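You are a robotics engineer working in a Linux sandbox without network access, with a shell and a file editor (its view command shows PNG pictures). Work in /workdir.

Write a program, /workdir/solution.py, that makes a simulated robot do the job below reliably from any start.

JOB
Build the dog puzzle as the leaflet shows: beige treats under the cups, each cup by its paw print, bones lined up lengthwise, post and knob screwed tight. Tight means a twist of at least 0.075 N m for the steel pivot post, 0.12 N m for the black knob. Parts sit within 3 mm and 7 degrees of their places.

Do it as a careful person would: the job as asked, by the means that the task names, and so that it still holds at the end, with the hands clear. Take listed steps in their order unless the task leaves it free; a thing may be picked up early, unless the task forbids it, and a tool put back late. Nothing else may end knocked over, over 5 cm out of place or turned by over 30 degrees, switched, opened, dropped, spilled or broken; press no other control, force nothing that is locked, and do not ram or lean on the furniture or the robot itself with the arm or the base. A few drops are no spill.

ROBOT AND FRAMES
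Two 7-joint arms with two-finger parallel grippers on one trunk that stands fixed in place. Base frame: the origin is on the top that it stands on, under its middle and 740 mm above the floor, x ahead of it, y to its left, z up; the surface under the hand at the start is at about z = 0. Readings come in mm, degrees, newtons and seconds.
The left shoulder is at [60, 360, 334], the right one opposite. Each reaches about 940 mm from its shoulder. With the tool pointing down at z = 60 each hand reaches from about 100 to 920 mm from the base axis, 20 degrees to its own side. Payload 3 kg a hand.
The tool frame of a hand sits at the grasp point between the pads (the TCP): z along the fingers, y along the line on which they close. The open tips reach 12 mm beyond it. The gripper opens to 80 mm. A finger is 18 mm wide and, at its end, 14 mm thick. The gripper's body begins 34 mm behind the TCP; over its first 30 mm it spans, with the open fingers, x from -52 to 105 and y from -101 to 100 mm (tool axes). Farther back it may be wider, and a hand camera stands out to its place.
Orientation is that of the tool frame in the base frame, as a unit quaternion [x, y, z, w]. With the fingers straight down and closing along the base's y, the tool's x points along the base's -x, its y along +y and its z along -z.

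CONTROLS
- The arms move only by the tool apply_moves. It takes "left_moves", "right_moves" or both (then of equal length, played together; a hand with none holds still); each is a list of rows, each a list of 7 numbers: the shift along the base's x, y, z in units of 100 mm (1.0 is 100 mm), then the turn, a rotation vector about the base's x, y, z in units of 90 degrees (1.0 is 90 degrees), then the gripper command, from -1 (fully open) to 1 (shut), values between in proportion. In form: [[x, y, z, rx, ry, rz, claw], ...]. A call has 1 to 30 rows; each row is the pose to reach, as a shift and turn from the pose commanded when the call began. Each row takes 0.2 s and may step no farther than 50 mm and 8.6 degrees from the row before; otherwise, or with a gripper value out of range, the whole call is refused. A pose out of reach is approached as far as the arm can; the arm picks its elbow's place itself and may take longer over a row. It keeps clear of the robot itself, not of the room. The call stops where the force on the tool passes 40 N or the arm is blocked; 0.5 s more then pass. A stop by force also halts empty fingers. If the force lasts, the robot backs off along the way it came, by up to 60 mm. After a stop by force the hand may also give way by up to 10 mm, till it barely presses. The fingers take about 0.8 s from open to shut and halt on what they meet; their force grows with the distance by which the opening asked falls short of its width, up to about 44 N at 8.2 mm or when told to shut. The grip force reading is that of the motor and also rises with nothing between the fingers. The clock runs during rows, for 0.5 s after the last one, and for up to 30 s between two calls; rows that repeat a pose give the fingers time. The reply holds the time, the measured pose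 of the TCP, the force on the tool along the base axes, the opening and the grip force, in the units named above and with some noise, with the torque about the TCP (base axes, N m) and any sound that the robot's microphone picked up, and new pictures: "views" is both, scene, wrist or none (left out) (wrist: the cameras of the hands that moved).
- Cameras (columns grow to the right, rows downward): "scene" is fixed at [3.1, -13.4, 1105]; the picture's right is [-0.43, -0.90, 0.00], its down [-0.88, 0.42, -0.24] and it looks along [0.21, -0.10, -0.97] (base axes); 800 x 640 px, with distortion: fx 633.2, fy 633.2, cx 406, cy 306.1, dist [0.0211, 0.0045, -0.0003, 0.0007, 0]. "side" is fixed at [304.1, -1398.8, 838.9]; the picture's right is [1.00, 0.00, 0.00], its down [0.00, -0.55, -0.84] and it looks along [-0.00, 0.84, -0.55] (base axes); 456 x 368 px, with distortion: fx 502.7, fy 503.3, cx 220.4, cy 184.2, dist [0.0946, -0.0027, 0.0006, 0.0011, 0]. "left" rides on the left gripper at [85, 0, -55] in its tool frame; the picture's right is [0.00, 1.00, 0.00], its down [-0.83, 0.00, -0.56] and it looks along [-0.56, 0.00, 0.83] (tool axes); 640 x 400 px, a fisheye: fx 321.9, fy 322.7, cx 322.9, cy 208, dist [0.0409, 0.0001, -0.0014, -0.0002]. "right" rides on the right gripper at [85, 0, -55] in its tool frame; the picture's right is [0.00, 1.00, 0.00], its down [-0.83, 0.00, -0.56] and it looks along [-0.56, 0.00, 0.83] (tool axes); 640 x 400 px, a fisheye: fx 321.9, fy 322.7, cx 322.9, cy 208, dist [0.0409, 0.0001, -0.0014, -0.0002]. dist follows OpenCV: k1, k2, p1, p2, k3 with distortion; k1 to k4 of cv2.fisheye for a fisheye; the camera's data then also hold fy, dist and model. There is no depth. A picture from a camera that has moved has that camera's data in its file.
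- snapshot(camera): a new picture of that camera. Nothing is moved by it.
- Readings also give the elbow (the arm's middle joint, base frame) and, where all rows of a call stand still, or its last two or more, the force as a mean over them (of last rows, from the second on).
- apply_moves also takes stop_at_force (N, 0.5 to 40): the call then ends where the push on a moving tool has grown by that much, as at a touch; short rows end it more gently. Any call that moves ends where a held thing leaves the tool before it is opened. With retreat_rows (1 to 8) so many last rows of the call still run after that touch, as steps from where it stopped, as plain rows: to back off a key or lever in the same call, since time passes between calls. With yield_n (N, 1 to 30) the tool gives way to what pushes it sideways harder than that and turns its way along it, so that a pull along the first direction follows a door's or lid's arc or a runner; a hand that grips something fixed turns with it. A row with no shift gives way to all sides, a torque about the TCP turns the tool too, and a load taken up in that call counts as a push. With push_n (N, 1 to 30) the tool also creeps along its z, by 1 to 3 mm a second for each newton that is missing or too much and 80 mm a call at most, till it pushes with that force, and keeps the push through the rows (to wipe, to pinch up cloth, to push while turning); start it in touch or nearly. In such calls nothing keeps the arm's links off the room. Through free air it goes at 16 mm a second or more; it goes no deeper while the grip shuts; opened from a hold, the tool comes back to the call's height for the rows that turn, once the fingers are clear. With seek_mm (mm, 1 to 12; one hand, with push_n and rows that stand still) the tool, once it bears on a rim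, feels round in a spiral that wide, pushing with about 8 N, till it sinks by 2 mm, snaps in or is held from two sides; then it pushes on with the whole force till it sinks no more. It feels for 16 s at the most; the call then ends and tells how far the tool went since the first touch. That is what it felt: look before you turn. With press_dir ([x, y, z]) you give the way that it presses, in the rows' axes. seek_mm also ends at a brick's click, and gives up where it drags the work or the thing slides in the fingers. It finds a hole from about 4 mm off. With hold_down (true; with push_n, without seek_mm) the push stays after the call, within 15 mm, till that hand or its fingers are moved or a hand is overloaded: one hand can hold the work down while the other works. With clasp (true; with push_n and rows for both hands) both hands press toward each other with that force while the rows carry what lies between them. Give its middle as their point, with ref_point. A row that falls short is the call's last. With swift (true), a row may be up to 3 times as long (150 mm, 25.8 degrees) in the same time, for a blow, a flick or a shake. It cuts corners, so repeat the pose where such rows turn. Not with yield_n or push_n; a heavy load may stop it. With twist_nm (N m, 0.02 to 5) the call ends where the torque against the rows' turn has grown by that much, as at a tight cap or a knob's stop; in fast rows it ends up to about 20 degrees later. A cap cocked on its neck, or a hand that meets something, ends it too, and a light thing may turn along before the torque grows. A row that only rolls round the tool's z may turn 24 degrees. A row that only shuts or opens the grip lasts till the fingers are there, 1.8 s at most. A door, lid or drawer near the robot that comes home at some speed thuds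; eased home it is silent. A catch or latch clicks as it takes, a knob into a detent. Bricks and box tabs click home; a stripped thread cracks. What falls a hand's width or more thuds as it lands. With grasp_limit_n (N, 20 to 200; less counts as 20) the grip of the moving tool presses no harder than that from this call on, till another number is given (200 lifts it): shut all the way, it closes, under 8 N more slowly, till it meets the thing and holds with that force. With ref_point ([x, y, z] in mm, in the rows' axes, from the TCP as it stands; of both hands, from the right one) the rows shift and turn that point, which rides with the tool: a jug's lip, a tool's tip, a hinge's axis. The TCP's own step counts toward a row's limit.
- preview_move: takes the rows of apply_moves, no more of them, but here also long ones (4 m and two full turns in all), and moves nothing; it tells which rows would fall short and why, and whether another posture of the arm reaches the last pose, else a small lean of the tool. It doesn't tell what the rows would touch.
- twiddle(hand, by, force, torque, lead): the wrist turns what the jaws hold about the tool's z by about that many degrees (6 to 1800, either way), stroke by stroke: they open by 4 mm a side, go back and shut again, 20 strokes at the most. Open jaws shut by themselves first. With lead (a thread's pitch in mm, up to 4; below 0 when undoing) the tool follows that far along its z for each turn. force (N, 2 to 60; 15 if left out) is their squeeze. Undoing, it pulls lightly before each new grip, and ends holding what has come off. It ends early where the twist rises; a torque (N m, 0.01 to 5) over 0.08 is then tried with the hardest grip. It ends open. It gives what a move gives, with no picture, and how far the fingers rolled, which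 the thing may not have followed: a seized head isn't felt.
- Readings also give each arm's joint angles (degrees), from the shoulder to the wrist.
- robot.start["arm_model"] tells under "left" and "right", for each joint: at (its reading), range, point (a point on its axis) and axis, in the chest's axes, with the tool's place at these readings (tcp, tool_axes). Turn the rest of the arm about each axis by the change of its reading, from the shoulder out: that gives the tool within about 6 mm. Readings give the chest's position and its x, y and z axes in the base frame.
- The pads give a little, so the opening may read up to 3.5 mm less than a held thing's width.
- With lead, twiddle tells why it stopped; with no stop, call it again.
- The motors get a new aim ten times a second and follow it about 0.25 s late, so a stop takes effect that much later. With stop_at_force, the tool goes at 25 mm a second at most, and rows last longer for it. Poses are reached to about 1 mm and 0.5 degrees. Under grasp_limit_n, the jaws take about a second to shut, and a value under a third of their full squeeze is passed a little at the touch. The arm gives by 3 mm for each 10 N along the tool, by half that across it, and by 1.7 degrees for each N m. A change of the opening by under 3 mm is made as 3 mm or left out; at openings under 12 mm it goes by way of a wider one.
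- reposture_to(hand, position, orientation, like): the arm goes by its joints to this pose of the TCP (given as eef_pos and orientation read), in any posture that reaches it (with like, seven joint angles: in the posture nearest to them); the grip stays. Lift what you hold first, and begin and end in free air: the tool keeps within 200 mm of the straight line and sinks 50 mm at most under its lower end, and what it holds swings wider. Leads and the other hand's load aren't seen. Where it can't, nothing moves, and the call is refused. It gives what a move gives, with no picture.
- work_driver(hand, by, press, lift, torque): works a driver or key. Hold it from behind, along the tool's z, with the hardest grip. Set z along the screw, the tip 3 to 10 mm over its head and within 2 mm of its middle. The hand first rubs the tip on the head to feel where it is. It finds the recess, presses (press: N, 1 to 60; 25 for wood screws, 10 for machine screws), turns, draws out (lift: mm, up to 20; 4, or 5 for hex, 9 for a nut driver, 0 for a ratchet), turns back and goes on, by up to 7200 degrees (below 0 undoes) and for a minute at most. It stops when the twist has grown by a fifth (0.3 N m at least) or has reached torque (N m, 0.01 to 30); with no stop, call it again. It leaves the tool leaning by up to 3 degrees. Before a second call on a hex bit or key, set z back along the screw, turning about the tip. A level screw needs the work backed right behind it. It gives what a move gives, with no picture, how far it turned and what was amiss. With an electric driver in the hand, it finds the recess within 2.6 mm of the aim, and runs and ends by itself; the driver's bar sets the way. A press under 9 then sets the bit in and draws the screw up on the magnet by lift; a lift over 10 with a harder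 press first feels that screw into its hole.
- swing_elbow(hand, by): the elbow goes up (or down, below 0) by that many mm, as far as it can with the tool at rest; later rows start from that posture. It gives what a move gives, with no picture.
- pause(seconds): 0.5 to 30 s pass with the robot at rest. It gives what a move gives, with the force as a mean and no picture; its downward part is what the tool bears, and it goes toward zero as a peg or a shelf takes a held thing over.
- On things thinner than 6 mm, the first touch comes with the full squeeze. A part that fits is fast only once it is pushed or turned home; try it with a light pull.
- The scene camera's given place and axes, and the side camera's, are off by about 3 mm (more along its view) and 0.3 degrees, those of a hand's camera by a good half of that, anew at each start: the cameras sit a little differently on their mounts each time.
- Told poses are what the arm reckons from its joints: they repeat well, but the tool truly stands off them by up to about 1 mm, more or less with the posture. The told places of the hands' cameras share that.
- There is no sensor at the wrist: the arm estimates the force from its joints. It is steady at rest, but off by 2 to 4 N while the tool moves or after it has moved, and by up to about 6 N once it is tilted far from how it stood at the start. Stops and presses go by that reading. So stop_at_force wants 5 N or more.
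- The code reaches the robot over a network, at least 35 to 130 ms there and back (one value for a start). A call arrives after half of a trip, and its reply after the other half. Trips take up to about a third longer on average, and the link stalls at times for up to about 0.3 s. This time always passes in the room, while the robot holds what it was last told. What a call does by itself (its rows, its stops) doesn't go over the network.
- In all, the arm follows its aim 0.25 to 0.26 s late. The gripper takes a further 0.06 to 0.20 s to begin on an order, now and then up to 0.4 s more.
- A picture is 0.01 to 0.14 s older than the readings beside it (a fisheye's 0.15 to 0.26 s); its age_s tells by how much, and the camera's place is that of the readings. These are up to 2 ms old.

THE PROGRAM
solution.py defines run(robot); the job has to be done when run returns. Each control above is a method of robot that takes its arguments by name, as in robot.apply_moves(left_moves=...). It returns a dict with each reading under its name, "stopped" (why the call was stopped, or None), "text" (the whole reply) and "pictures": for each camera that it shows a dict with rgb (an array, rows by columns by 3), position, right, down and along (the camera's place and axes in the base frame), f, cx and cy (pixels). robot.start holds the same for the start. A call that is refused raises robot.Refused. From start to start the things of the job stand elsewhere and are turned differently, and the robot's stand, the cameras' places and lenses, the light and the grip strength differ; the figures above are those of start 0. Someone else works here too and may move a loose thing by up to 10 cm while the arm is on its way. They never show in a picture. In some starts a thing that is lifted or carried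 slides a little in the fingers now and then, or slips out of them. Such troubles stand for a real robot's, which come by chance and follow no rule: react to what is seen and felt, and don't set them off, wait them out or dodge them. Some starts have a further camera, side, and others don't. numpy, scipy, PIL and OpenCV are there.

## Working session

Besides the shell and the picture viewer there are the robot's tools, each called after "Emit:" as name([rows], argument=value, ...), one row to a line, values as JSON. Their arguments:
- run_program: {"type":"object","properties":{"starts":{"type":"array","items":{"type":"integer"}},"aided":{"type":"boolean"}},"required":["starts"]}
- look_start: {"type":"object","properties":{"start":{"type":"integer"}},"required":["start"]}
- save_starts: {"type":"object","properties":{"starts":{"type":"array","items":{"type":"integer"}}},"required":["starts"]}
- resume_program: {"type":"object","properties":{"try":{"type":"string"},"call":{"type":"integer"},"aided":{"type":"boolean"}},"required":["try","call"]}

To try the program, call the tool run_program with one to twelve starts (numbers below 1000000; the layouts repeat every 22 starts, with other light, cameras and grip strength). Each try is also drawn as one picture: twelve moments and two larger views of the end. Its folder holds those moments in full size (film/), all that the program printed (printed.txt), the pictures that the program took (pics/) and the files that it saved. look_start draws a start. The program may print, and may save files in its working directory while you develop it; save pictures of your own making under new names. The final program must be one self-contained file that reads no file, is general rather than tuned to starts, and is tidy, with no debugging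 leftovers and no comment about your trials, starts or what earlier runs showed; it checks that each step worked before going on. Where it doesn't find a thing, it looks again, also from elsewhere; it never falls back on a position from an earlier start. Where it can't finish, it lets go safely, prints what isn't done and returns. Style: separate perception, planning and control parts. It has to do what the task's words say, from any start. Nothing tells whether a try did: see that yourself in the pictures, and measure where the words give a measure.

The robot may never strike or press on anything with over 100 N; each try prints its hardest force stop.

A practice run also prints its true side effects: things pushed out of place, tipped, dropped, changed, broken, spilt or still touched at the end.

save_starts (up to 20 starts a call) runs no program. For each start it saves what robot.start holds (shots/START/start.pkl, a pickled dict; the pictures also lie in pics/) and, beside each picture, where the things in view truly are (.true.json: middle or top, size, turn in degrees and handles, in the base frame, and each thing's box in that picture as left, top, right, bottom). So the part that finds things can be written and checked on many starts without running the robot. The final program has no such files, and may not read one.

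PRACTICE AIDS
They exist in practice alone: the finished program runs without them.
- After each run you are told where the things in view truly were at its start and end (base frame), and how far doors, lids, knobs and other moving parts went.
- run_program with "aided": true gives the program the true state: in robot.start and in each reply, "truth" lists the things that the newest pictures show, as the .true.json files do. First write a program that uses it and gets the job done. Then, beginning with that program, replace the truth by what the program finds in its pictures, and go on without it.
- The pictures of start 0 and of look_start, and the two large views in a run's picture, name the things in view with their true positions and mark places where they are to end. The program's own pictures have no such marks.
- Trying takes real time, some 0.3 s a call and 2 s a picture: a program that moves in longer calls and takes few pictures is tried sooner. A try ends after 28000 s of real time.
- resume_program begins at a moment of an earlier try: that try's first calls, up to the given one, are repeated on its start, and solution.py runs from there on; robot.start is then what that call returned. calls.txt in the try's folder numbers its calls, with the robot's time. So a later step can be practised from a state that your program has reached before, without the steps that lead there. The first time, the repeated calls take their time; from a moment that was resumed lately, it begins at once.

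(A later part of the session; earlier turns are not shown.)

```bash
cd /workdir && ls && wc -l src/*.py && ls runs | tail -20 && N=14 python3 dev/sum.py 051 | cut -c1-200 | head -120
```

```text
dev
mk.sh
pics
runs
shots
solution.py
src
start0
tmp
   321 src/a_parts.py
   481 src/b_see.py
   182 src/c_kin.py
   429 src/d_plan.py
   199 src/e_control.py
   510 src/f_job.py
  2122 total
046_start323
046_start325
046_start326
046_start327
047_start326
048_start326
049_start326
050_start326
051_start330
051_start331
051_start334
051_start336
051_start337
051_start339
051_start341
051_start342
051_start346
051_start349
051_start350
051_start351
== 051_start330
 10 orange b|#186 t421 plan orange bone [115.3 -525.7 0.0] right 21.12 -99.70 (p=-38, o=57.0, s=0.0, k=0.0, tip=0.0) [-82.7 -0.4 -1.9 162.0 11.
 10 orange b|#193 t439 bottom [113.3 -527.4 -0.4] 0.00 0.84 [32.1 -0.0 51.4]
 10 orange b|#193 t439 PRINT the orange bone isn't between the fingers
 18 knob    |#362 t912 twiddle True 42.00 [317.3, -223.3, 134.1]
== 051_start331
 5 blue cup |#109 t215 held [0.2 0.6 -6.9] [0.0 -1.0 -0.0] 0.84 0.87 20.90
 6 yellow cu|#127 t246 SLIP reposture_to left [226.8 -301.1 156.0] from [292.8 -225.1 127.4] w 0.00
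 6 yellow cu|#127 t246 PRINT the left arm was stopped: stopped (left hand): the held thing left the tool; the commanded pose is now the measure
 10 orange b|#198 t449 plan orange bone [150.6 -520.1 0.0] right 41.08 -148.74 (p=-52, o=57.0, s=0.0, k=0.0, tip=0.0) [-100.8 0.2 -3.5 168.2 39
== 051_start334
 2 beige tre|#55 t131 plan beige treat [149.5 476.7 0.0] left 43.89 60.00 (p=-45, o=0.0, s=0.0, k=0.0, tip=0.0) [-54.7 -4.4 -1.0 170.4 3.6 58.9
 3 beige tre|#73 t168 plan yellow cup [423.9 359.8 0.0] right 11.03 120.00 (p=30, o=0, s=0.0, k=0.0, tip=0.0) [60.2 56.1 -1.4 67.5 38.1 47.1 -8
 3 beige tre|#85 t195 rake [187.2 376.6 0.0] 0.66 [200.6 378.9 71.9] [255.1 378.2 50.4] 0.00
 4 red cup  |#123 t273    stopped: stopped in row 2 (left hand): the held thing left the tool; the commanded pose is now the measured one
 4 red cup  |#123 t273 SLIP apply_moves left [317.8 570.6 121.4] from [316.9 570.9 76.0] w 0.00
 4 red cup  |#123 t273 PRINT the part slipped out of the fingers
 4 red cup  |#135 t295 held [1.1 0.1 -3.6] [-0.0 -0.9 0.0] 0.77 0.81 20.80
 5 blue cup |#152 t330 held [0.7 0.2 -4.6] [-0.2 0.2 -0.0] 0.85 0.71 20.60
 10 orange b|#241 t583 held [0.0 0.2 -3.0] [-0.1 0.0 -0.0] 0.90 0.56 33.80
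 12 brown tr|#272 t640 steer [2.8 -29.8 -1.9 24.8 9.2 52.2 162.0] [21.0 3.3 -28.0 -0.3 15.1 1.4 -9.3]
 12 brown tr|#274 t642 steer [3.3 -24.2 -2.9 22.0 9.7 49.5 162.1] [19.9 2.9 -26.4 -0.3 14.2 1.2 -8.7]
 16 white bo|#335 t755 steer [17.7 40.6 0.3 43.8 -0.5 -84.3 49.8] [-15.3 0.3 14.1 -0.1 -6.0 0.1 4.3]
 18 knob    |#385 t1015 twiddle True 41.00 [257.4, 180.6, 136.4]
== 051_start336
            |#20 t42 calib right [1.4 0.2 -1.3 -0.2 0.1 -0.0] 0.89 [284.7 -227.9 -0.0] -80.45
 10 orange b|#184 t422 plan orange bone [110.2 -507.9 0.0] right 27.07 -126.06 (p=-45, o=57.0, s=0.0, k=0.0, tip=0.0) [-96.5 -0.9 -3.1 165.5 21
 16 white bo|#314 t659 PRINT the right hand was held up on its way down
 17 collar  |#342 t714    stopped: stopped in row 3 (left hand): the held thing left the tool; the commanded pose is now the measured one
 17 collar  |#342 t714 SLIP apply_moves left [541.6 -154.4 45.1] from [541.6 -155.1 14.9] w 0.00
 17 collar  |#342 t714 PRINT the part slipped out of the fingers
== 051_start337
            |#20 t43 calib right [1.2 0.1 2.9 -0.3 0.1 0.0] 0.83 [285.8 -120.5 0.0] -83.26
 3 beige tre|#74 t148 held [3.3 0.6 -2.6] [-0.2 -3.3 -0.0] 0.60 0.76 21.80
 4 red cup  |#93 t181 lower True 3.85 [0.5 -0.1 3.9] [-0.8 -0.7 -0.9]
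 4 red cup  |#94 t183    stopped: stopped in row 3 (right hand): it sank and bears again, or is held from two sides; the commanded pose is now 
 4 red cup  |#94 t183 seek [-0.3 -0.2 -1.3]
 8 post     |#165 t385 twiddle True 312.00 [284.9, -120.7, 97.8]
 9 spacer   |#182 t411 lower True 36.78 [0.1 -0.8 36.8] [-1.1 -0.4 0.4]
 9 spacer   |#183 t418    stopped: stopped in row 3 (left hand): it sank and bears again, or is held from two sides; the commanded pose is now 
 9 spacer   |#183 t418 seek [-0.9 0.7 -1.5]
 10 orange b|#187 t422 plan orange bone [182.1 -474.2 0.0] right 23.05 -18.62 (p=-31, o=57.0, s=0.0, k=0.0, tip=0.0) [-35.6 -5.8 3.1 167.6 -9.1
 13 teal bon|#275 t581 rest teal bone [-0.1 0.3 -0.7] 2.62 0.82 0.83
 15 brown tr|#295 t619 steer [22.5 49.9 0.2 28.2 0.1 -78.1 -67.5] [-5.5 0.1 5.0 -0.0 -3.5 0.0 2.5]
 15 brown tr|#297 t625 steered [-7.8 0.1 7.2 0.0 -5.7 0.1 4.2]
== 051_start339
 3 beige tre|#72 t160 plan yellow cup [462.0 347.4 0.0] right 12.05 60.00 (p=36, o=0, s=0.0, k=0.0, tip=0.0) [60.0 51.9 0.3 85.3 -2.3 6.8 2.3] 
 3 beige tre|#83 t194 held [4.3 -0.0 0.1] [-0.1 -1.9 -0.0] 0.74 0.83 20.90
 3 beige tre|#84 t194 rake [164.5 386.6 0.0] 0.68 [195.3 363.4 74.4] [208.8 398.8 54.4] 20.00
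 3 beige tre|#89 t200 TILTED yellow hiding cup [186.0 370.0 48.0] 20 -126.00
 3 beige tre|#90 t202 TILTED yellow hiding cup [186.0 369.0 38.0] 20 -126.00
 3 beige tre|#91 t205 TILTED yellow hiding cup [204.0 405.0 35.0] 23 -126.00
 3 beige tre|#94 t211 held [5.8 0.3 -0.5] [-0.0 -4.9 -0.0] 0.69 0.88 20.90
 3 beige tre|#99 t221 plan yellow cup [466.4 346.8 0.0] right 8.25 120.00 (p=30, o=0, s=0.0, k=0.0, tip=0.0) [56.5 59.5 -1.1 61.2 36.5 51.2 -85
 3 beige tre|#109 t243 rake [161.0 411.2 0.0] 0.71 [196.8 394.3 75.8] [199.9 435.0 55.8] 20.00
 3 beige tre|#114 t248 TILTED yellow hiding cup [185.0 398.0 49.0] 20 -148.00
 3 beige tre|#115 t250 TILTED yellow hiding cup [185.0 398.0 38.0] 20 -148.00
 3 beige tre|#116 t254 TILTED yellow hiding cup [195.0 441.0 34.0] 21 -148.00
 3 beige tre|#136 t296 held [0.2 -0.1 -3.3] [0.0 -1.2 -0.0] 0.83 0.86 22.40
 9 spacer   |#245 t577 lower True 36.17 [0.1 -0.2 36.2] [1.3 -2.2 -0.2]
...
 15 brown tr|#351 t776 rest brown treat [-2.6 -1.3 2.1] 0.00 0.38 1.00
 18 knob    |#401 t1031 twiddle True 710.00 [285.5, 184.0, 135.0]
== 051_start341
 5 blue cup |#116 t220 lower True 4.89 [0.5 -0.0 4.9] [1.0 0.7 0.1]
 5 blue cup |#117 t222    stopped: stopped in row 3 (right hand): it sank and bears again, or is held from two sides; the commanded pose is now
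 5 blue cup |#117 t222 seek [0.7 -0.0 -0.5]
 9 spacer   |#175 t397 search spacer [297.0 -207.8] [138.8 -234.0 0.0]
 9 spacer   |#183 t419 search spacer [139.1 -234.2] []
 9 spacer   |#185 t423 search spacer [145.0 -250.9] [216.2 -341.7 30.0]
 9 spacer   |#185 t423 PRINT no arm can take the spacer where it lies
 9 spacer   |#188 t429 PRINT no arm can take the spacer where it lies
 9 spacer   |#191 t434 PRINT no arm can take the spacer where it lies
 9 spacer   |#194 t440 PRINT no arm can take the spacer where it lies
 9 spacer   |#197 t446 PRINT no arm can take the spacer where it lies
 9 spacer   |#200 t451 PRINT no arm can take the spacer where it lies
 9 spacer   |#203 t457 PRINT Not done: spacer, orange bone, brown treat, brown treat, teal bone, brown treat, brown treat, white bone, collar, 
== 051_start342
 0 beige tre|#23 t63    pv: right hand would fall short: row 1 (row 1: the arm would meet the robot's body; short by 9.0 mm and 0.0 degrees; no
 3 beige tre|#76 t163 plan yellow cup [471.6 280.7 0.0] right 11.13 105.00 (p=30, o=0, s=0.0, k=0.0, tip=0.0) [57.0 45.7 -2.6 86.9 44.9 35.4 -8
 3 beige tre|#82 t182    stopped: stopped in row 3 (right hand): the held thing left the tool; the commanded pose is now the measured one
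 3 beige tre|#82 t182 SLIP apply_moves right [472.1 282.1 78.0] from [472.2 282.6 48.1] w 0.00
 3 beige tre|#82 t182 PRINT the part slipped out of the fingers
 3 beige tre|#85 t186 PRINT no arm can take the beige treat where it lies
 3 beige tre|#88 t219 PRINT no arm can take the beige treat where it lies
 3 beige tre|#91 t252 PRINT no arm can take the beige treat where it lies
 3 beige tre|#94 t285 PRINT no arm can take the beige treat where it lies
 3 beige tre|#97 t318 PRINT no arm can take the beige treat where it lies
 3 beige tre|#100 t351 FAILED too many setbacks
 6 yellow cu|#134 t412 search yellow cup [347.0 312.1] [473.1 277.2 0.0]
 7 green cup|#154 t449 bottom [473.9 596.5 -0.1] 0.02 0.96 [-0.4 0.1 45.0]
 7 green cup|#154 t449 PRINT the green cup isn't between the fingers
...
 13 teal bon|#284 t762 SLIP apply_moves right [288.1 -91.2 49.3] from [287.9 -91.5 20.1] w 0.00
 13 teal bon|#284 t762 PRINT the part slipped out of the fingers
== 051_start346
 4 red cup  |#95 t198 SLIP reposture_to left [357.0 133.0 133.1] from [293.7 252.6 123.2] w 0.00
 4 red cup  |#95 t198 PRINT the left arm was stopped: stopped (left hand): the held thing left the tool; the commanded pose is now the measured
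 7 green cup|#156 t306 held [0.3 -0.1 -2.9] [-0.0 -0.1 0.0] 0.82 0.81 20.70
 10 orange b|#199 t454 plan orange bone [121.9 -500.2 0.0] right 25.06 -118.19 (p=-45, o=57.0, s=0.0, k=0.0, tip=0.0) [-90.4 -0.8 -2.9 165.4 20
 12 brown tr|#264 t573 held [0.0 0.0 -2.6] [-0.1 -0.2 -0.0] 0.95 0.72 22.20
 13 teal bon|#283 t608 held [0.8 0.2 -4.3] [-0.1 1.1 0.1] 0.96 0.58 33.50
 18 knob    |#380 t950 twiddle True 711.00 [264.0, -209.4, 133.8]
== 051_start349
 4 red cup  |#92 t180 bottom [329.7 240.7 0.5] 0.01 0.94 [-6.2 0.2 45.1]
 4 red cup  |#92 t180 PRINT the red cup isn't between the fingers
 8 post     |#167 t304 held [-2.3 -0.9 -25.1] [0.1 0.4 0.0] 0.82 0.86 11.20
 8 post     |#170 t309 lower True -2.96 [0.3 -0.0 -3.0] [0.6 -0.3 -1.2]
 8 post     |#178 t393 twiddle True 322.00 [285.9, -187.7, 96.5]
 10 orange b|#199 t426 plan orange bone [200.3 -476.8 0.0] right 40.91 -129.00 (p=-52, o=57.0, s=0.0, k=0.0, tip=0.0) [-80.6 -0.3 -3.6 168.9 39
 14 brown tr|#295 t606 held [-0.8 -0.4 -3.9] [0.1 -0.8 -0.0] 0.81 0.76 22.40
 14 brown tr|#301 t615 rest brown treat [1.0 3.3 2.8] 0.00 0.62 1.00
 16 white bo|#324 t655    stopped: stopped in row 3 (right hand): the held thing left the tool; the commanded pose is now the measured one
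 16 white bo|#324 t655 SLIP apply_moves right [445.1 -570.0 47.9] from [444.5 -569.9 18.4] w 0.00
 16 white bo|#324 t655 PRINT the part slipped out of the fingers
== 051_start350
 5 blue cup |#105 t203    stopped: stopped in row 2 (right hand): the held thing left the tool; the commanded pose is now the measured one
 5 blue cup |#105 t203 SLIP apply_moves right [349.0 352.1 120.1] from [349.1 352.0 74.9] w 0.00
 5 blue cup |#105 t203 TILTED blue hiding cup [344.0 347.0 30.0] 13 153.00
 5 blue cup |#105 t203 PRINT the part slipped out of the fingers
```

```bash
cd /workdir && cat src/a_parts.py src/d_plan.py
```

```text
"""Build the dog puzzle of the leaflet with a two-armed robot.

The file has five parts: geometry and the catalogue of parts, perception,
planning, control, and the job itself.  Lengths are in mm, angles in degrees,
and a pose is a 4 x 4 matrix in the robot's base frame.
"""
import contextlib
import copy
import itertools
import re
from dataclasses import dataclass, replace

import cv2
import numpy as np
from scipy.spatial.transform import Rotation

# =============================================================================
# Geometry and the catalogue of parts
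# =============================================================================

UP = np.array([0.0, 0.0, 1.0])


def frame(place=(0, 0, 0), turn=(0, 0, 0)):
    """The pose with this origin and this rotation vector."""
    pose = np.eye(4)
    pose[:3, :3] = Rotation.from_rotvec(np.asarray(turn, float), degrees=True).as_matrix()
    pose[:3, 3] = place
    return pose


def upright(place, yaw=0.0):
    return frame(place, (0, 0, yaw))


def shifted(pose, by):
    """The pose moved along the base's axes."""
    return frame(by) @ pose


def carry(pose, points):
    """Points given in the axes of a pose, in the axes that the pose is given in."""
    return np.asarray(points, float) @ pose[:3, :3].T + pose[:3, 3]


def raised(pose, by):
    return shifted(pose, by * UP)


def inverse(pose):
    return np.linalg.inv(pose)


def origin(pose):
    return pose[..., :3, 3]


def yaw_of(pose):
    return np.degrees(np.arctan2(pose[1, 0], pose[0, 0]))


def tilt_of(pose):
    return np.degrees(np.arccos(np.clip(pose[2, 2], -1, 1)))


def motion(pose, other):
    """The shift and the rotation vector, in the base's axes, that lead from one pose to the other."""
    return origin(other) - origin(pose), Rotation.from_matrix(other[:3, :3] @ pose[:3, :3].T).as_rotvec(degrees=True)


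def between(pose, other, share):
    shift, turn = motion(pose, other)
    return frame(origin(pose) + share * shift, share * turn) @ frame(-origin(pose)) @ pose


def stepped(start, poses, step, turn):
    """The way from the start through the poses, in steps of at most this many mm and degrees."""
    way = []
    for pose in poses:
        shift, twist = motion(start, pose)
        count = int(np.ceil(max(length(shift) / step, length(twist) / turn, 0.1)))
        way += [between(start, pose, (k + 1) / count) for k in range(count)]
        start = pose
    return way


def wrapped(angle, period=360.0):
    return (angle + period / 2) % period - period / 2


def length(vectors):
    return np.linalg.norm(vectors, axis=-1)


def unit(vectors):
    return vectors / (length(vectors)[..., None] + 1e-12)


def apart(pose, other):
    """The level distance between two poses."""
    return length(origin(pose)[..., :2] - origin(other)[..., :2])


def lattice(*axes):
    """All combinations of the values on these axes, one to a row."""
    return np.stack(np.meshgrid(*axes, indexing="ij"), -1).reshape(-1, len(axes)).astype(float)


def oval(middle, half_x, half_y, count):
    angle = np.linspace(0, 2 * np.pi, count, endpoint=False)
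    return np.add(middle, np.stack([half_x * np.cos(angle), half_y * np.sin(angle)], 1))


def circle(radius, count=32, middle=(0, 0)):
    return oval(middle, radius, radius, count)


def evened(loop, spacing):
    """A closed outline, evenly sampled."""
    loop = np.vstack([loop, loop[:1]])
    run = np.r_[0, np.cumsum(length(np.diff(loop, axis=0)))]
    at = np.linspace(0, run[-1], int(run[-1] / spacing), endpoint=False)
    return np.stack([np.interp(at, run, loop[:, 0]), np.interp(at, run, loop[:, 1])], 1)


def mirrored(quarter):
    """The closed outline of which this is the quarter from +x round to +y."""
    half = np.vstack([quarter, np.multiply(quarter, (-1, 1))[::-1]])
    return np.vstack([half, -half])


def lifted(loop, z):
    return np.c_[loop, np.full(len(loop), float(z))]


def traced(loop, z):
    """The points of a level loop, with its direction at each of them."""
    return np.c_[lifted(loop, z), lifted(unit(np.roll(loop, -1, 0) - np.roll(loop, 1, 0)), 0)]


def placed_lines(pose, lines):
    return np.c_[carry(pose, lines[:, :3]), lines[:, 3:] @ pose[:3, :3].T]


class Shape:
    """A solid that stands on its origin.  It knows its outline from above and its visible edges."""

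    def __init__(self, outline, height, holes, period):
        self.outline, self.height, self.period = outline, height, period
        self.radius = length(outline).max()
        self.box = np.array([(*outline.min(0), 0), (*outline.max(0), height)])
        step = max(3.0, self.radius / 9)
        axis = np.arange(-np.ceil(self.radius / step), np.ceil(self.radius / step) + 1) * step
        cells = lattice(axis, axis)
        depth = self.depth(cells)
        for middle, radius in holes:
            depth = np.minimum(depth, length(cells - middle) - radius)
        outward = traced(outline, 0)[:, [4, 3]] * (1, -1)
        self.face = cells[depth > 1]
        self.halo = np.vstack([outline + gap * outward for gap in (4, 7)])[::1 + len(outline) // 50]

    def depth(self, points):
        """How far inside the outline these points lie; below 0 outside."""
        loop = self.outline.astype(np.float32)
        return np.array([cv2.pointPolygonTest(loop, (float(x), float(y)), True) for x, y in points[:, :2]])


class Turned(Shape):
    """A solid of revolution: (radius, z) from its foot up, the bore in its top and the socket in its foot."""

    def __init__(self, profile, bore=0.0, socket=0.0):
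        self.profile = np.array(profile, float)
        radii, heights = self.profile.T
        super().__init__(circle(radii.max()), heights[-1], [((0, 0), bore)] if bore else [], 0)
        self.bore, self.socket, self.level = bore, socket, heights[radii == radii.max()].mean()
        self.rims = np.vstack([traced(circle(r, 40), z) for r, z in self.profile]
                              + [traced(circle(r, 24), z) for r, z in ((bore, self.height), (socket, 0)) if r])
        levels = np.union1d(heights, np.arange(0, self.height, 8.0))
        self.skin = np.vstack([lifted(circle(self.radius_at(z), 16), z) for z in levels])
        self.rings = np.array([lifted(circle(r, 24), z) for r, z in self.profile])

    def radius_at(self, z):
        return np.interp(z, self.profile[:, 1], self.profile[:, 0], left=0, right=0)

    def edges(self, eye):
        """Points and directions of the rims and flanks that show from this place."""
        lines = [self.rims]
        bearing, distance = np.arctan2(eye[1], eye[0]), length(eye[:2]) + 1e-6
        for (r0, z0), (r1, z1) in zip(self.profile[:-1], self.profile[1:]):
            graze = (r0 + (r1 - r0) / (z1 - z0) * (eye[2] - z0)) / distance
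            if abs(graze) < 1:
                count = max(2, int((z1 - z0) / 3))
                share = (np.arange(count)[:, None] + 0.5) / count
                for angle in (bearing - np.arccos(graze), bearing + np.arccos(graze)):
                    low, high = (np.array([r * np.cos(angle), r * np.sin(angle), z]) for r, z in ((r0, z0), (r1, z1)))
                    lines.append(np.c_[low + share * (high - low), np.tile(unit(high - low), (count, 1))])
        lines = np.vstack(lines)
        sight = lines[:, None, :3] + unit(eye - lines[:, :3])[:, None] * np.arange(0.5, 50, 0.8)[:, None]
        return lines[~(length(sight[..., :2]) < self.radius_at(sight[..., 2]) - 0.15).any(1)]


class Toppled(Shape):
    """A solid of revolution that has tipped over toward -x, and the x at which the fingers take it."""

    def __init__(self, solid, tilt, held_at):
        tipped = frame(turn=(0, -tilt, 0))
        low, high = (extreme(carry(tipped, solid.skin), 0) for extreme in (np.min, np.max))
        self.solid, self.inner = solid, shifted(tipped, (-(low[0] + high[0]) / 2, 0, -low[2]))
        self.skin, self.rings = carry(self.inner, solid.skin), carry(self.inner, solid.rings)
        self.level, self.handle, self.bore = (high[2] - low[2]) / 2, carry(self.inner, held_at * UP)[0], solid.socket
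        outline = evened(cv2.convexHull(np.float32(self.skin[:, :2]))[:, 0], 3.0)
        super().__init__(outline, high[2] - low[2], [], 360 if tilt < 180 else 0)

    def edges(self, eye):
        return placed_lines(self.inner, self.solid.edges(carry(inverse(self.inner), eye)))


class Slab(Shape):
    """A flat part: a quarter of its outline, its thickness, and the holes and prints on its top."""

    def __init__(self, quarter, height, holes=(), prints=(), period=180):
        super().__init__(evened(mirrored(quarter), max(3.0, np.max(quarter) / 24)), height, holes, period)
        self.level = height
        self.foot = traced(self.outline, 0)
        self.rings = np.array([lifted(self.outline, z) for z in (0, height)])
        loops = [self.outline, *(circle(radius, 32, middle) for middle, radius in holes), *prints]
        self.top = np.vstack([traced(loop, height) for loop in loops])
        cells = lattice(*(np.arange(-size // 10, size // 10 + 1) * 10 for size in self.outline.max(0)))
        self.skin = np.vstack([lifted(self.outline[::2], z) for z in (0, height / 2)]
                              + [lifted(self.outline, height), lifted(cells[self.depth(cells) > 3], height)])

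    def edges(self, eye):
        outward = self.foot[:, [4, 3]] * (1, -1)
        facing = (unit(eye - self.foot[:, :3])[:, :2] * outward).sum(1) > 0.2
        return np.vstack([self.top, self.foot[facing][::3]])


@dataclass(frozen=True)
class Tint:
    """The ranges of a surface's hue, saturation and brightness; the last is counted from the table's."""
    hue: tuple                  # None for a shade of grey
    saturation: tuple
    light: tuple = (-3, 3)
    pale: bool = False          # whether sunlight bleaches it to white


@dataclass(frozen=True, eq=False)
class Kind:
    """A sort of part: its looks, how many there are, and how it is held."""
    name: str
    shape: Shape
    tint: Tint
    count: int = 1
    grip_width: float = 0.0     # between the pads
    tip_height: float = 0.0     # of the finger tips over the part's foot
    grip_force: float = 200.0
    standing: "Kind" = None     # what a toppled part is when it has been stood up

    def toppled(self, tilt, held_at):
        return replace(self, shape=Toppled(self.shape, tilt, held_at), tip_height=2.0, standing=self)


BOARD_TOP = 30.0
WELLS = lattice((-122, 122), (-42, 42))
PAWS = lattice((-78, 78), (-58, 58))
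PAW_PAD = np.array([0, -5.2])
PAW_TOES = ((-10.2, 2.2), (-3.8, 7.5), (3.8, 7.5), (10.2, 2.2))
PAW_PRINTS = ([oval(paw + PAW_PAD, 6.9, 5.7, 16) for paw in PAWS]
              + [oval(paw + toe, 2.6, 3.6, 8) for paw in PAWS for toe in PAW_TOES])
POCKETS = np.array([(-51.0, 0.0), (51.0, 0.0)])

BOARD_QUARTER = [(162, 0), *(circle(14, 24, (148, 68))[:7]), (0, 82)]
BOARD_HOLES = [((0, 0), 4.0), *((well, 25.5) for well in WELLS)]
BONE_QUARTER = [(72.5, 0), (75, 12), (75.5, 19), (74, 23), (70, 26), (62, 28.5), (52, 29), (20, 17), (0, 17)]
BONE_BORE = ((0, 0), 6.5)
LOBE, LOBE_WIDTH = 57.0, 55.0       # where a bone is widest

BARE_BOARD = Slab(BOARD_QUARTER, BOARD_TOP, BOARD_HOLES)
PRINTED_BOARD = Slab(BOARD_QUARTER, BOARD_TOP, BOARD_HOLES, PAW_PRINTS)
TREAT = Turned([(10.9, 0), (12.4, 1.7), (12.4, 12.3), (10.2, 14.5)])
CUP = Turned([(25, 0), (25, 15.8), (22, 24.2), (11, 31.7), (11, 48), (8, 51.3)])
TREAT_BONE = Slab(BONE_QUARTER, 20, [BONE_BORE, *((pocket, 16.0) for pocket in POCKETS)])

WOOD = Tint((57, 77), (0.15, 0.8), (-0.7, 3), True)
BOARD = Kind("board", BARE_BOARD, WOOD)
BLOCK = Kind("post's block", Slab([(25, 0), (25, 25), (0, 25)], 34.5, period=90), WOOD)
POST = Kind("post", Turned([(4, 0), (4, 11.9), (6, 13.6), (6, 98.2), (4, 99.8), (4, 108.3)]), WOOD, 1, 12, 67)
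BEIGE = Kind("beige treat", TREAT, Tint((62, 83), (0.25, 0.9), (-0.45, 3), True), 4, 25, 4, 20)
BROWN = Kind("brown treat", TREAT, Tint((34, 57), (0.25, 0.75), (-1.9, 0.4)), 4, 25, 4, 20)
CUPS = (Kind("red cup", CUP, Tint((23, 41), (0.64, 2.5)), 1, 22, 33),
        Kind("yellow cup", CUP, Tint((73, 90), (0.64, 2.5)), 1, 22, 33),
        Kind("green cup", CUP, Tint((120, 160), (0.28, 1.5)), 1, 22, 33),
        Kind("blue cup", CUP, Tint((232, 256), (0.52, 2.0)), 1, 22, 33))
SPACER = Kind("spacer", Turned([(16, 0), (16, 14)], 6.3, 6.3), Tint(None, (-1, 0.18), (-0.6, 3), True), 1, 32, 3)
COLLAR = Kind("collar", Turned([(12, 0), (12, 14)], 6.3, 6.3), Tint((62, 92), (0.33, 1.6), (-2.2, 2)), 1, 24, 3)
KNOB = Kind("knob", Turned([(16.6, 0), (16.6, 21.3), (11.7, 29)], 0, 4.5), Tint(None, (-1, 0.2), (-2.5, 0.1)), 1, 33, 4)
ORANGE = Kind("orange bone", TREAT_BONE, Tint((50, 78), (0.5, 1.6), (-0.7, 3), True), 1, 34, 5)
TEAL = Kind("teal bone", TREAT_BONE, Tint((195, 220), (0.2, 1.5), (-0.7, 3)), 1, 34, 8)
WHITE = Kind("white bone", Slab(BONE_QUARTER, 14, [BONE_BORE]), Tint(None, (-1, 0.25), (0.3, 3), True), 1, 34, 3)
LOOSE_KINDS = (ORANGE, TEAL, WHITE, BLOCK, *CUPS, BEIGE, BROWN, SPACER, COLLAR, KNOB)
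TOPPLED = {**{cup: [cup.toppled(115, 41)] for cup in CUPS},
           **{kind: [kind.toppled(90, 7)] for kind in (BEIGE, BROWN, SPACER, COLLAR)},
           KNOB: [KNOB.toppled(tilt, 12) for tilt in (90, 127, 180)]}

POST_IN_BLOCK = 6.2     # the height of its lower end
POST_TOP = 126.5        # when it is screwed in
THREAD_PITCH = 1.25


@dataclass(eq=False)
class Part:
    """One part, where it was last seen, and how convincingly."""
    kind: Kind
    pose: np.ndarray
    score: float = 1.0

    @property
    def skin(self):
        return carry(self.pose, self.kind.shape.skin)




PITCHES = (0, -8, 8, -16, 16, -24, 24, -31, 29, -38, -45)
FULL_OPENING = 80.0
HOVER = 75.0            # of the hand over its work, when it looks
CLUTTER = 40.0          # a travelling hand keeps clear of this height everywhere, for loose parts may have been moved
PAST_TABLE = np.array([(0, -40), (15, 80)])     # how far the arms may go past the table's edges, where the walls are
AWKWARD = 100.0         # the cost of a posture with the wrist turned over, which is the last resort
PARKED = {"left": tool_pose((400, 330, 600)), "right": tool_pose((400, -330, 600))}


class Obstacles:
    """What a hand and its arm must keep clear of while the other arm is parked."""

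    def __init__(self, world, arms, ignoring=()):
        parts = [part for part in world.parts() if not any(
            part.kind is other.kind and apart(part.pose, other.pose) < 15 for other in ignoring)]
        self.shoulders = shoulders = [arm.kinematics.shoulder for arm in arms]
        things = np.vstack([world.leaflet, *(part.skin for part in parts)])
        self.points = np.vstack([robot_stand(shoulders), things])
        tall, (middles, radii) = things[things[:, 2] > 70][::7], stand_balls(shoulders)
        self.fixed = np.vstack([tall, middles]), np.r_[np.full(len(tall), 10), radii]
        self.parked = {arm: other.kinematics.balls(other.parked_posture) for arm, other in zip(arms, arms[::-1])}
        self.walls = world.table + PAST_TABLE

    def from_walls(self, points):
< truncated lines 348-496 >
...ource.kind in (POST, KNOB) else 0.25
    choices = [(lean_cost * abs(grip.pitch) + grip.cost + 2 * arm.parked, arm, grip)
               for arm in arms for grip in grips]
    waiting = []
    for base, arm, grip in sorted(choices, key=lambda choice: choice[0]):
        while waiting and waiting[0].cost <= base:
            yield waiting.pop(0)
        picks = source.stances(arm, grip, obstacles)
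        places = target.stances(arm, grip.closed, obstacles) if picks else []
        for pick in picks if places else []:
            ends = [Transfer(base + pick.cost + place.cost + travel_cost(arm.joints, pick.posture, place.posture),
                             arm, grip, pick, place) for place in places]
            waiting += sorted(ends, key=lambda transfer: transfer.cost)[::3 if len(ends) > 4 else 1][:3]
        waiting.sort(key=lambda transfer: transfer.cost)
    yield from waiting


def travel_cost(*postures):
    return abs(np.diff(postures, axis=0)).max(1).sum() / 80


def screwing_cost(posture):
    """Screwing wants the last joint in the middle of its range, and the elbow neither folded up nor swung aside."""
    return abs(posture[6] + 45) / 12 + max(posture[3] - 155, 0) * 1.5 + abs(posture[2]) / 10


def retreats(arm, posture, shoulders):
    """Postures on the way from this one up and into the open: (the distance gone, the postures passed)."""
    kinematics = arm.kinematics
    tool = kinematics.chain(posture[None])[0][0]
    from_base = min(((origin(tool) - shoulder) * (1, 1, 0) for shoulder in shoulders), key=length)
    to_middle = np.array([380, np.clip(tool[1, 3], -150, 150), tool[2, 3]]) - origin(tool)
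    way_out = unit(from_base if length(from_base) < 280 else to_middle)
    yield 0, []
    for rise, pull in ((50, 0), (40, 70), (110, 0), (100, 130), (60, 200), (200, 100)):
        goal = shifted(tool, rise * UP + pull * way_out)[None]
        via = kinematics.follow(posture[None], goal, 12)
        if kinematics.leeway(via, goal)[0] > 1:
            yield rise + pull, [via[0]]
    for back, unfold in ((5, 12), (12, 25), (0, 35), (25, 15)):
        via = posture - (0, back, 0, unfold, 0, 0, 0)
        if via[3] > 40:
            yield 30 + length(origin(kinematics.chain(via[None])[0][0]) - origin(tool)), [via]


def plan_route(arm, start, goal, obstacles, opening, load=None, detour=0):
    """Postures to pass, each along a straight line in the joints, from one posture to another.  None if no way is clear.

    With a detour, the way leaves and nears its ends from at least that far off.
    """
    def gaps(postures):
        tools = arm.kinematics.chain(postures)[0]
        return np.c_[obstacles.room(tools, opening, load, floor=CLUTTER), obstacles.arm_room(arm, postures)]

    def clear(one, other):
        key = one.tobytes(), other.tobytes()
        if key not in known:
            postures = np.linspace(one, other, 3 + int(length((other - one) * (1, 1, 1, 1, 0.5, 0.5, 0.25)) / 2.5))
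            nearness = np.stack([np.exp(-abs(postures - end).max(1, keepdims=True) / 40) for end in (start, goal)])
            wanted = np.maximum(usual - (nearness * lacks[:, None]).max(0), np.minimum(at_ends.min(0), 4) - 2)
            known[key] = all((gaps(postures[k::4]) > wanted[k::4]).all() for k in range(3, -1, -1) if k < len(postures))
        return known[key]

    known, usual, at_ends = {}, np.array([25, 8]), gaps(np.array([start, goal]))
    lacks = np.maximum(usual + 3 - at_ends, 0) * 1.3
    detours = itertools.product(*([way for way in retreats(arm, end, obstacles.shoulders) if way[0] >= detour] for end in (start, goal)))
    for (_, outward), (_, inward) in sorted(detours, key=lambda pair: pair[0][0] + pair[1][0]):
        route = [start, *outward, *inward, goal]
        if all(clear(one, other) for one, other in zip(route, route[1:])):
            return route[1:]
    return None


def gentle_legs(kinematics, start, end):
    """A straight move of the joints, cut into legs on which the tool neither strays nor sags much."""
    places = origin(kinematics.chain(np.linspace(start, end, 9))[0])
    stray = length(places - np.linspace(places[0], places[-1], 9)).max()
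    if stray < 110 and min(places[0, 2], places[-1, 2]) - places[:, 2].min() < 25:
        return [end]
    middle = (start + end) / 2
    return gentle_legs(kinematics, start, middle) + gentle_legs(kinematics, middle, end)


@dataclass
class Errand:
    """The next thing to do: take this part to this station."""
    part: Part
    transfer: Transfer
    station: Station
    staging: bool = False       # whether it is only set down there, to be taken anew
    quarry: Part = None         # a treat at that station, to be slid out from there under the cup that is taken
    path: list = None           # the cup's poses for that


def scoops(place, outward):
    """Ways for a cup to get over a treat beside an arm's base: the cup's poses, and the side to which it can slide on.

    Where the rim has no room behind the treat, the cup comes in askew and its low side draws the treat off the base.
    """
    yield [upright(place + out * outward + z * UP) for out, z in ((12, 24), (6.5, 20), (6.5, 2.5))], outward
    for along in (np.cross(UP, outward), np.cross(outward, UP)):
        yield [frame(place + out * outward + ahead * along + z * UP, 20 * np.cross(along, UP))
               for out, ahead, z in ((22, -14, 30), (14, -14, 24), (14, -14, 14), (14, 14, 13), (14, 14, 10))], along


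class Planner:
    """Chooses which part is taken next, by which arm, and how."""

    def __init__(self, world, arms):
        self.world, self.arms = world, arms
        self.failed = []        # the arms and tool poses that have been tried in vain

    def obstacles(self, *ignoring):
        return Obstacles(self.world, self.arms, ignoring)

    def from_bases(self, pose):
        """The level offset of a pose from the nearer arm's base."""
        return min(((origin(pose) - arm.kinematics.shoulder) * (1, 1, 0) for arm in self.arms), key=length)

    def way_out(self, part):
        """The level shift that frees a part from under the overhang of an arm's base, so that it can be lifted."""
        offsets = [self.from_bases(frame(point)) for point in carry(part.pose, lifted(part.kind.shape.outline, 0))]
        nearest = min(offsets, key=length)
        return unit(nearest) * max(0, OVERHANG - length(nearest))

    @staticmethod
    def among(tried, arm, tool):
        return any(owner is arm and max(map(length, motion(other, tool))) < 9 for owner, other in tried)

    def workable(self, source, target, grips, budget, ignoring=(), patience=30, suits=bool):
        """The best transfer within a budget that suits, has clear ways and hasn't failed before, or None."""
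        with_part, without_part, tried = self.obstacles(), self.obstacles(source, *ignoring), list(self.failed)
        for transfer in list_transfers(self.arms, source, target, without_part, grips):
            arm, pick, place = transfer.arm, transfer.pick, transfer.place
            if transfer.cost > budget:
                break
            if self.among(tried, arm, pick.tool) or self.among(tried, arm, place.tool) or not suits(transfer):
                continue
            load = Part(source.kind, centred(source.kind, inverse(pick.tool) @ source.pose))
            if not plan_route(arm, arm.joints, pick.posture, with_part, max(arm.width, source.opening(transfer.grip))):
                tried.append((arm, pick.tool))
            elif plan_route(arm, pick.posture, place.posture, without_part, transfer.grip.width, load):
                return transfer
            patience -= 1
            if not patience:
                break
        return None

    def errand(self, parts, target):
        """The way to get one of these parts to the target or, failing that, to where it is easier to take."""
        parts = sorted(parts, key=lambda part: (-min(230, length(self.from_bases(part.pose))), apart(part.pose, target.pose)))
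        for budget, way, part in itertools.product((AWKWARD, np.inf), (self.direct, self.raked, self.staged), parts):
            errand = way(part, target, budget)
            if errand:
                return errand
        raise Setback(f"no arm can take the {target.kind.name} where it lies")

    def direct(self, part, target, budget):
        transfer = self.workable(Station(part.kind, part.pose), target, list_grips(part.kind), budget)
        return transfer and Errand(part, transfer, target)

    def handy(self, kind, pose, target, obstacles):
        """Whether a part that lay here could well be brought to the target."""
        transfers = list_transfers(self.arms, Station(kind, pose), target, obstacles, list_grips(kind)[:len(PITCHES)])
        return any(transfer.cost < 40 for transfer in itertools.islice(transfers, 1))

    def staged(self, part, target, budget):
        """Set the part down on the way, for another grip or the other arm."""
        source, obstacles = Station(part.kind, part.pose), self.obstacles(part)
        grips = [grip for grip in list_grips(part.kind, True)
                 if any(stance.cost < budget for arm in self.arms for stance in source.stances(arm, grip, obstacles))]
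        for station in self.free_stations(Part(target.kind, part.pose), obstacles)[:60:3] if grips and part.kind is not POST else []:
            if self.handy(target.kind, station.pose, target, obstacles):
                transfer = self.workable(source, station, grips, budget, patience=5)
                if transfer:
                    return Errand(part, transfer, station, staging=True)
        return None

    def free_stations(self, part, obstacles):
        """Free places on the table where one arm can set a part down for either arm to take up, the handiest first."""
        shape, board = part.kind.shape, self.world.board.pose
        spots = lattice(np.arange(170, 520, 25), board[1, 3] + np.arange(-550, 451, 25))
        low = obstacles.points[obstacles.points[:, 2] < 110, :2]
        stations = []
        for spot, yaw in itertools.product(spots, (0, 45, 90, 135) if shape.period else (0,)):
            pose = upright((*spot, 0), yaw)
            outline = carry(pose, lifted(np.vstack([shape.outline[::6], (0, 0)]), 0))[:, :2]
            gap = length(low[abs(low - spot).max(1) < shape.radius + 45, None] - outline).min(initial=45)
            if gap > 22:
                strain = sum(((length(spot - arm.kinematics.shoulder[:2]) - 520) / 120) ** 2 for arm in self.arms)
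                stations.append((strain + (45 - gap) / 5 + apart(pose, part.pose) / 300, Station(part.kind, pose, 5.0)))
        return [station for _, station in sorted(stations, key=lambda pair: pair[0])]

    def raked(self, part, target, budget):
        """Slide a treat out of a nook under a cup, which the hand can hold from higher up and farther off."""
        cups = [cup for kind in CUPS for cup in self.world.best(kind) if cup.kind is kind and part.kind.shape is TREAT]
        cups.sort(key=lambda cup: -min(300, length(self.from_bases(cup.pose))))
        grips = [Grip(CUPS[0].grip_width, pitch, offset) for pitch in (0, 16, 24, 30, 36) for offset in (0, -7)]
        obstacles = self.obstacles(part)

        def clear_path(transfer):
            kinematics, place = transfer.arm.kinematics, transfer.place
            for path in paths:
                tools = np.array(stepped(path[0], [*path, raised(path[-1], HOVER)], 12, 90)) @ inverse(path[0]) @ place.tool
                postures = kinematics.follow(np.tile(place.posture, (len(tools), 1)), tools)
                if kinematics.leeway(postures, tools).min() > 4 and obstacles.room(tools, transfer.grip.width).min() > 2.5:
                    return path
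            return None

        for way, side in scoops(origin(part.pose), unit(self.from_bases(part.pose))) if cups else []:
            paths = self.slides(way, side, obstacles)
            for cup in cups if paths else []:
                station = Station(cup.kind, way[0], 0.0)
                transfer = self.workable(Station(cup.kind, cup.pose), station, grips, budget, [part], 10, clear_path)
                if transfer:
                    return Errand(cup, transfer, station, quarry=part, path=clear_path(transfer))
        return None

    def slides(self, way, side, obstacles):
        """The paths on which a cup can slide on from the end of a way into the open, the best first."""
        low, found = obstacles.points[obstacles.points[:, 2] < 25, :2], []
        for slide in np.vstack([lifted(circle(reach, 18), 0) for reach in (30, 45, 60, 90, 130)]):
            path = [*way, shifted(way[-1], slide)]
            gaps = length(low[:, None] - origin(np.array(stepped(way[0], path, 8, 90)))[:, :2]).min(0) - CUP.radius
            before, after = (length(self.from_bases(pose)) for pose in path[-2:])
            if gaps.min() > 2 and unit(slide) @ side > -0.2 and after - before > 0.4 * length(slide):
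                found.append((max(200 - after, 0) + max(25 - gaps[-1], 0) + length(slide) / 5, path))
        return [path for _, path in sorted(found, key=lambda pair: pair[0])]

    def stance(self, arms, station, grip, load=None, extra=lambda stance: 0):
        """The best arm and stance at a station that there is a way to."""
        obstacles = self.obstacles(station)
        choices = [(stance.cost + extra(stance) + 2 * arm.parked + travel_cost(arm.joints, stance.posture), arm, stance)
                   for arm in arms for stance in station.stances(arm, grip, obstacles) if not self.among(self.failed, arm, stance.tool)]
        for _, arm, stance in sorted(choices, key=lambda choice: choice[0])[:12]:
            if plan_route(arm, arm.joints, stance.posture, obstacles, arm.width, load):
                return arm, stance
        raise Setback(f"no hand can get to the place of the {station.kind.name}")

    def lookouts(self, spot, height):
        """Yields arms and stances for looking down at a spot on the table from this height, the handiest first."""
        found, obstacles = [], self.obstacles()
        for arm, (aside, pitch) in itertools.product(self.arms, ((0, -15), (110, 0))):
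            yaws = np.arange(0, 360, 30.0)
            tools = tool_poses(lifted(spot + circle(aside, len(yaws)), height), yaws, pitch)
            postures = arm.kinematics.solve(tools)
            costs = (shortage(arm.kinematics.leeway(postures, tools), 20, 8) + shortage(obstacles.arm_room(arm, postures), 40, 12)
                     + shortage(obstacles.room(tools, FULL_OPENING), 50, 25) + aside / 30 + 4 * arm.parked)
            found += [(arm, Stance(cost + travel_cost(arm.joints, posture), tool, posture))
                      for cost, tool, posture in zip(costs, tools, postures) if cost < np.inf]
        for arm, stance in sorted(found, key=lambda pair: pair[1].cost)[:5]:
            if plan_route(arm, arm.joints, stance.posture, obstacles, arm.width):
                yield arm, stance
```

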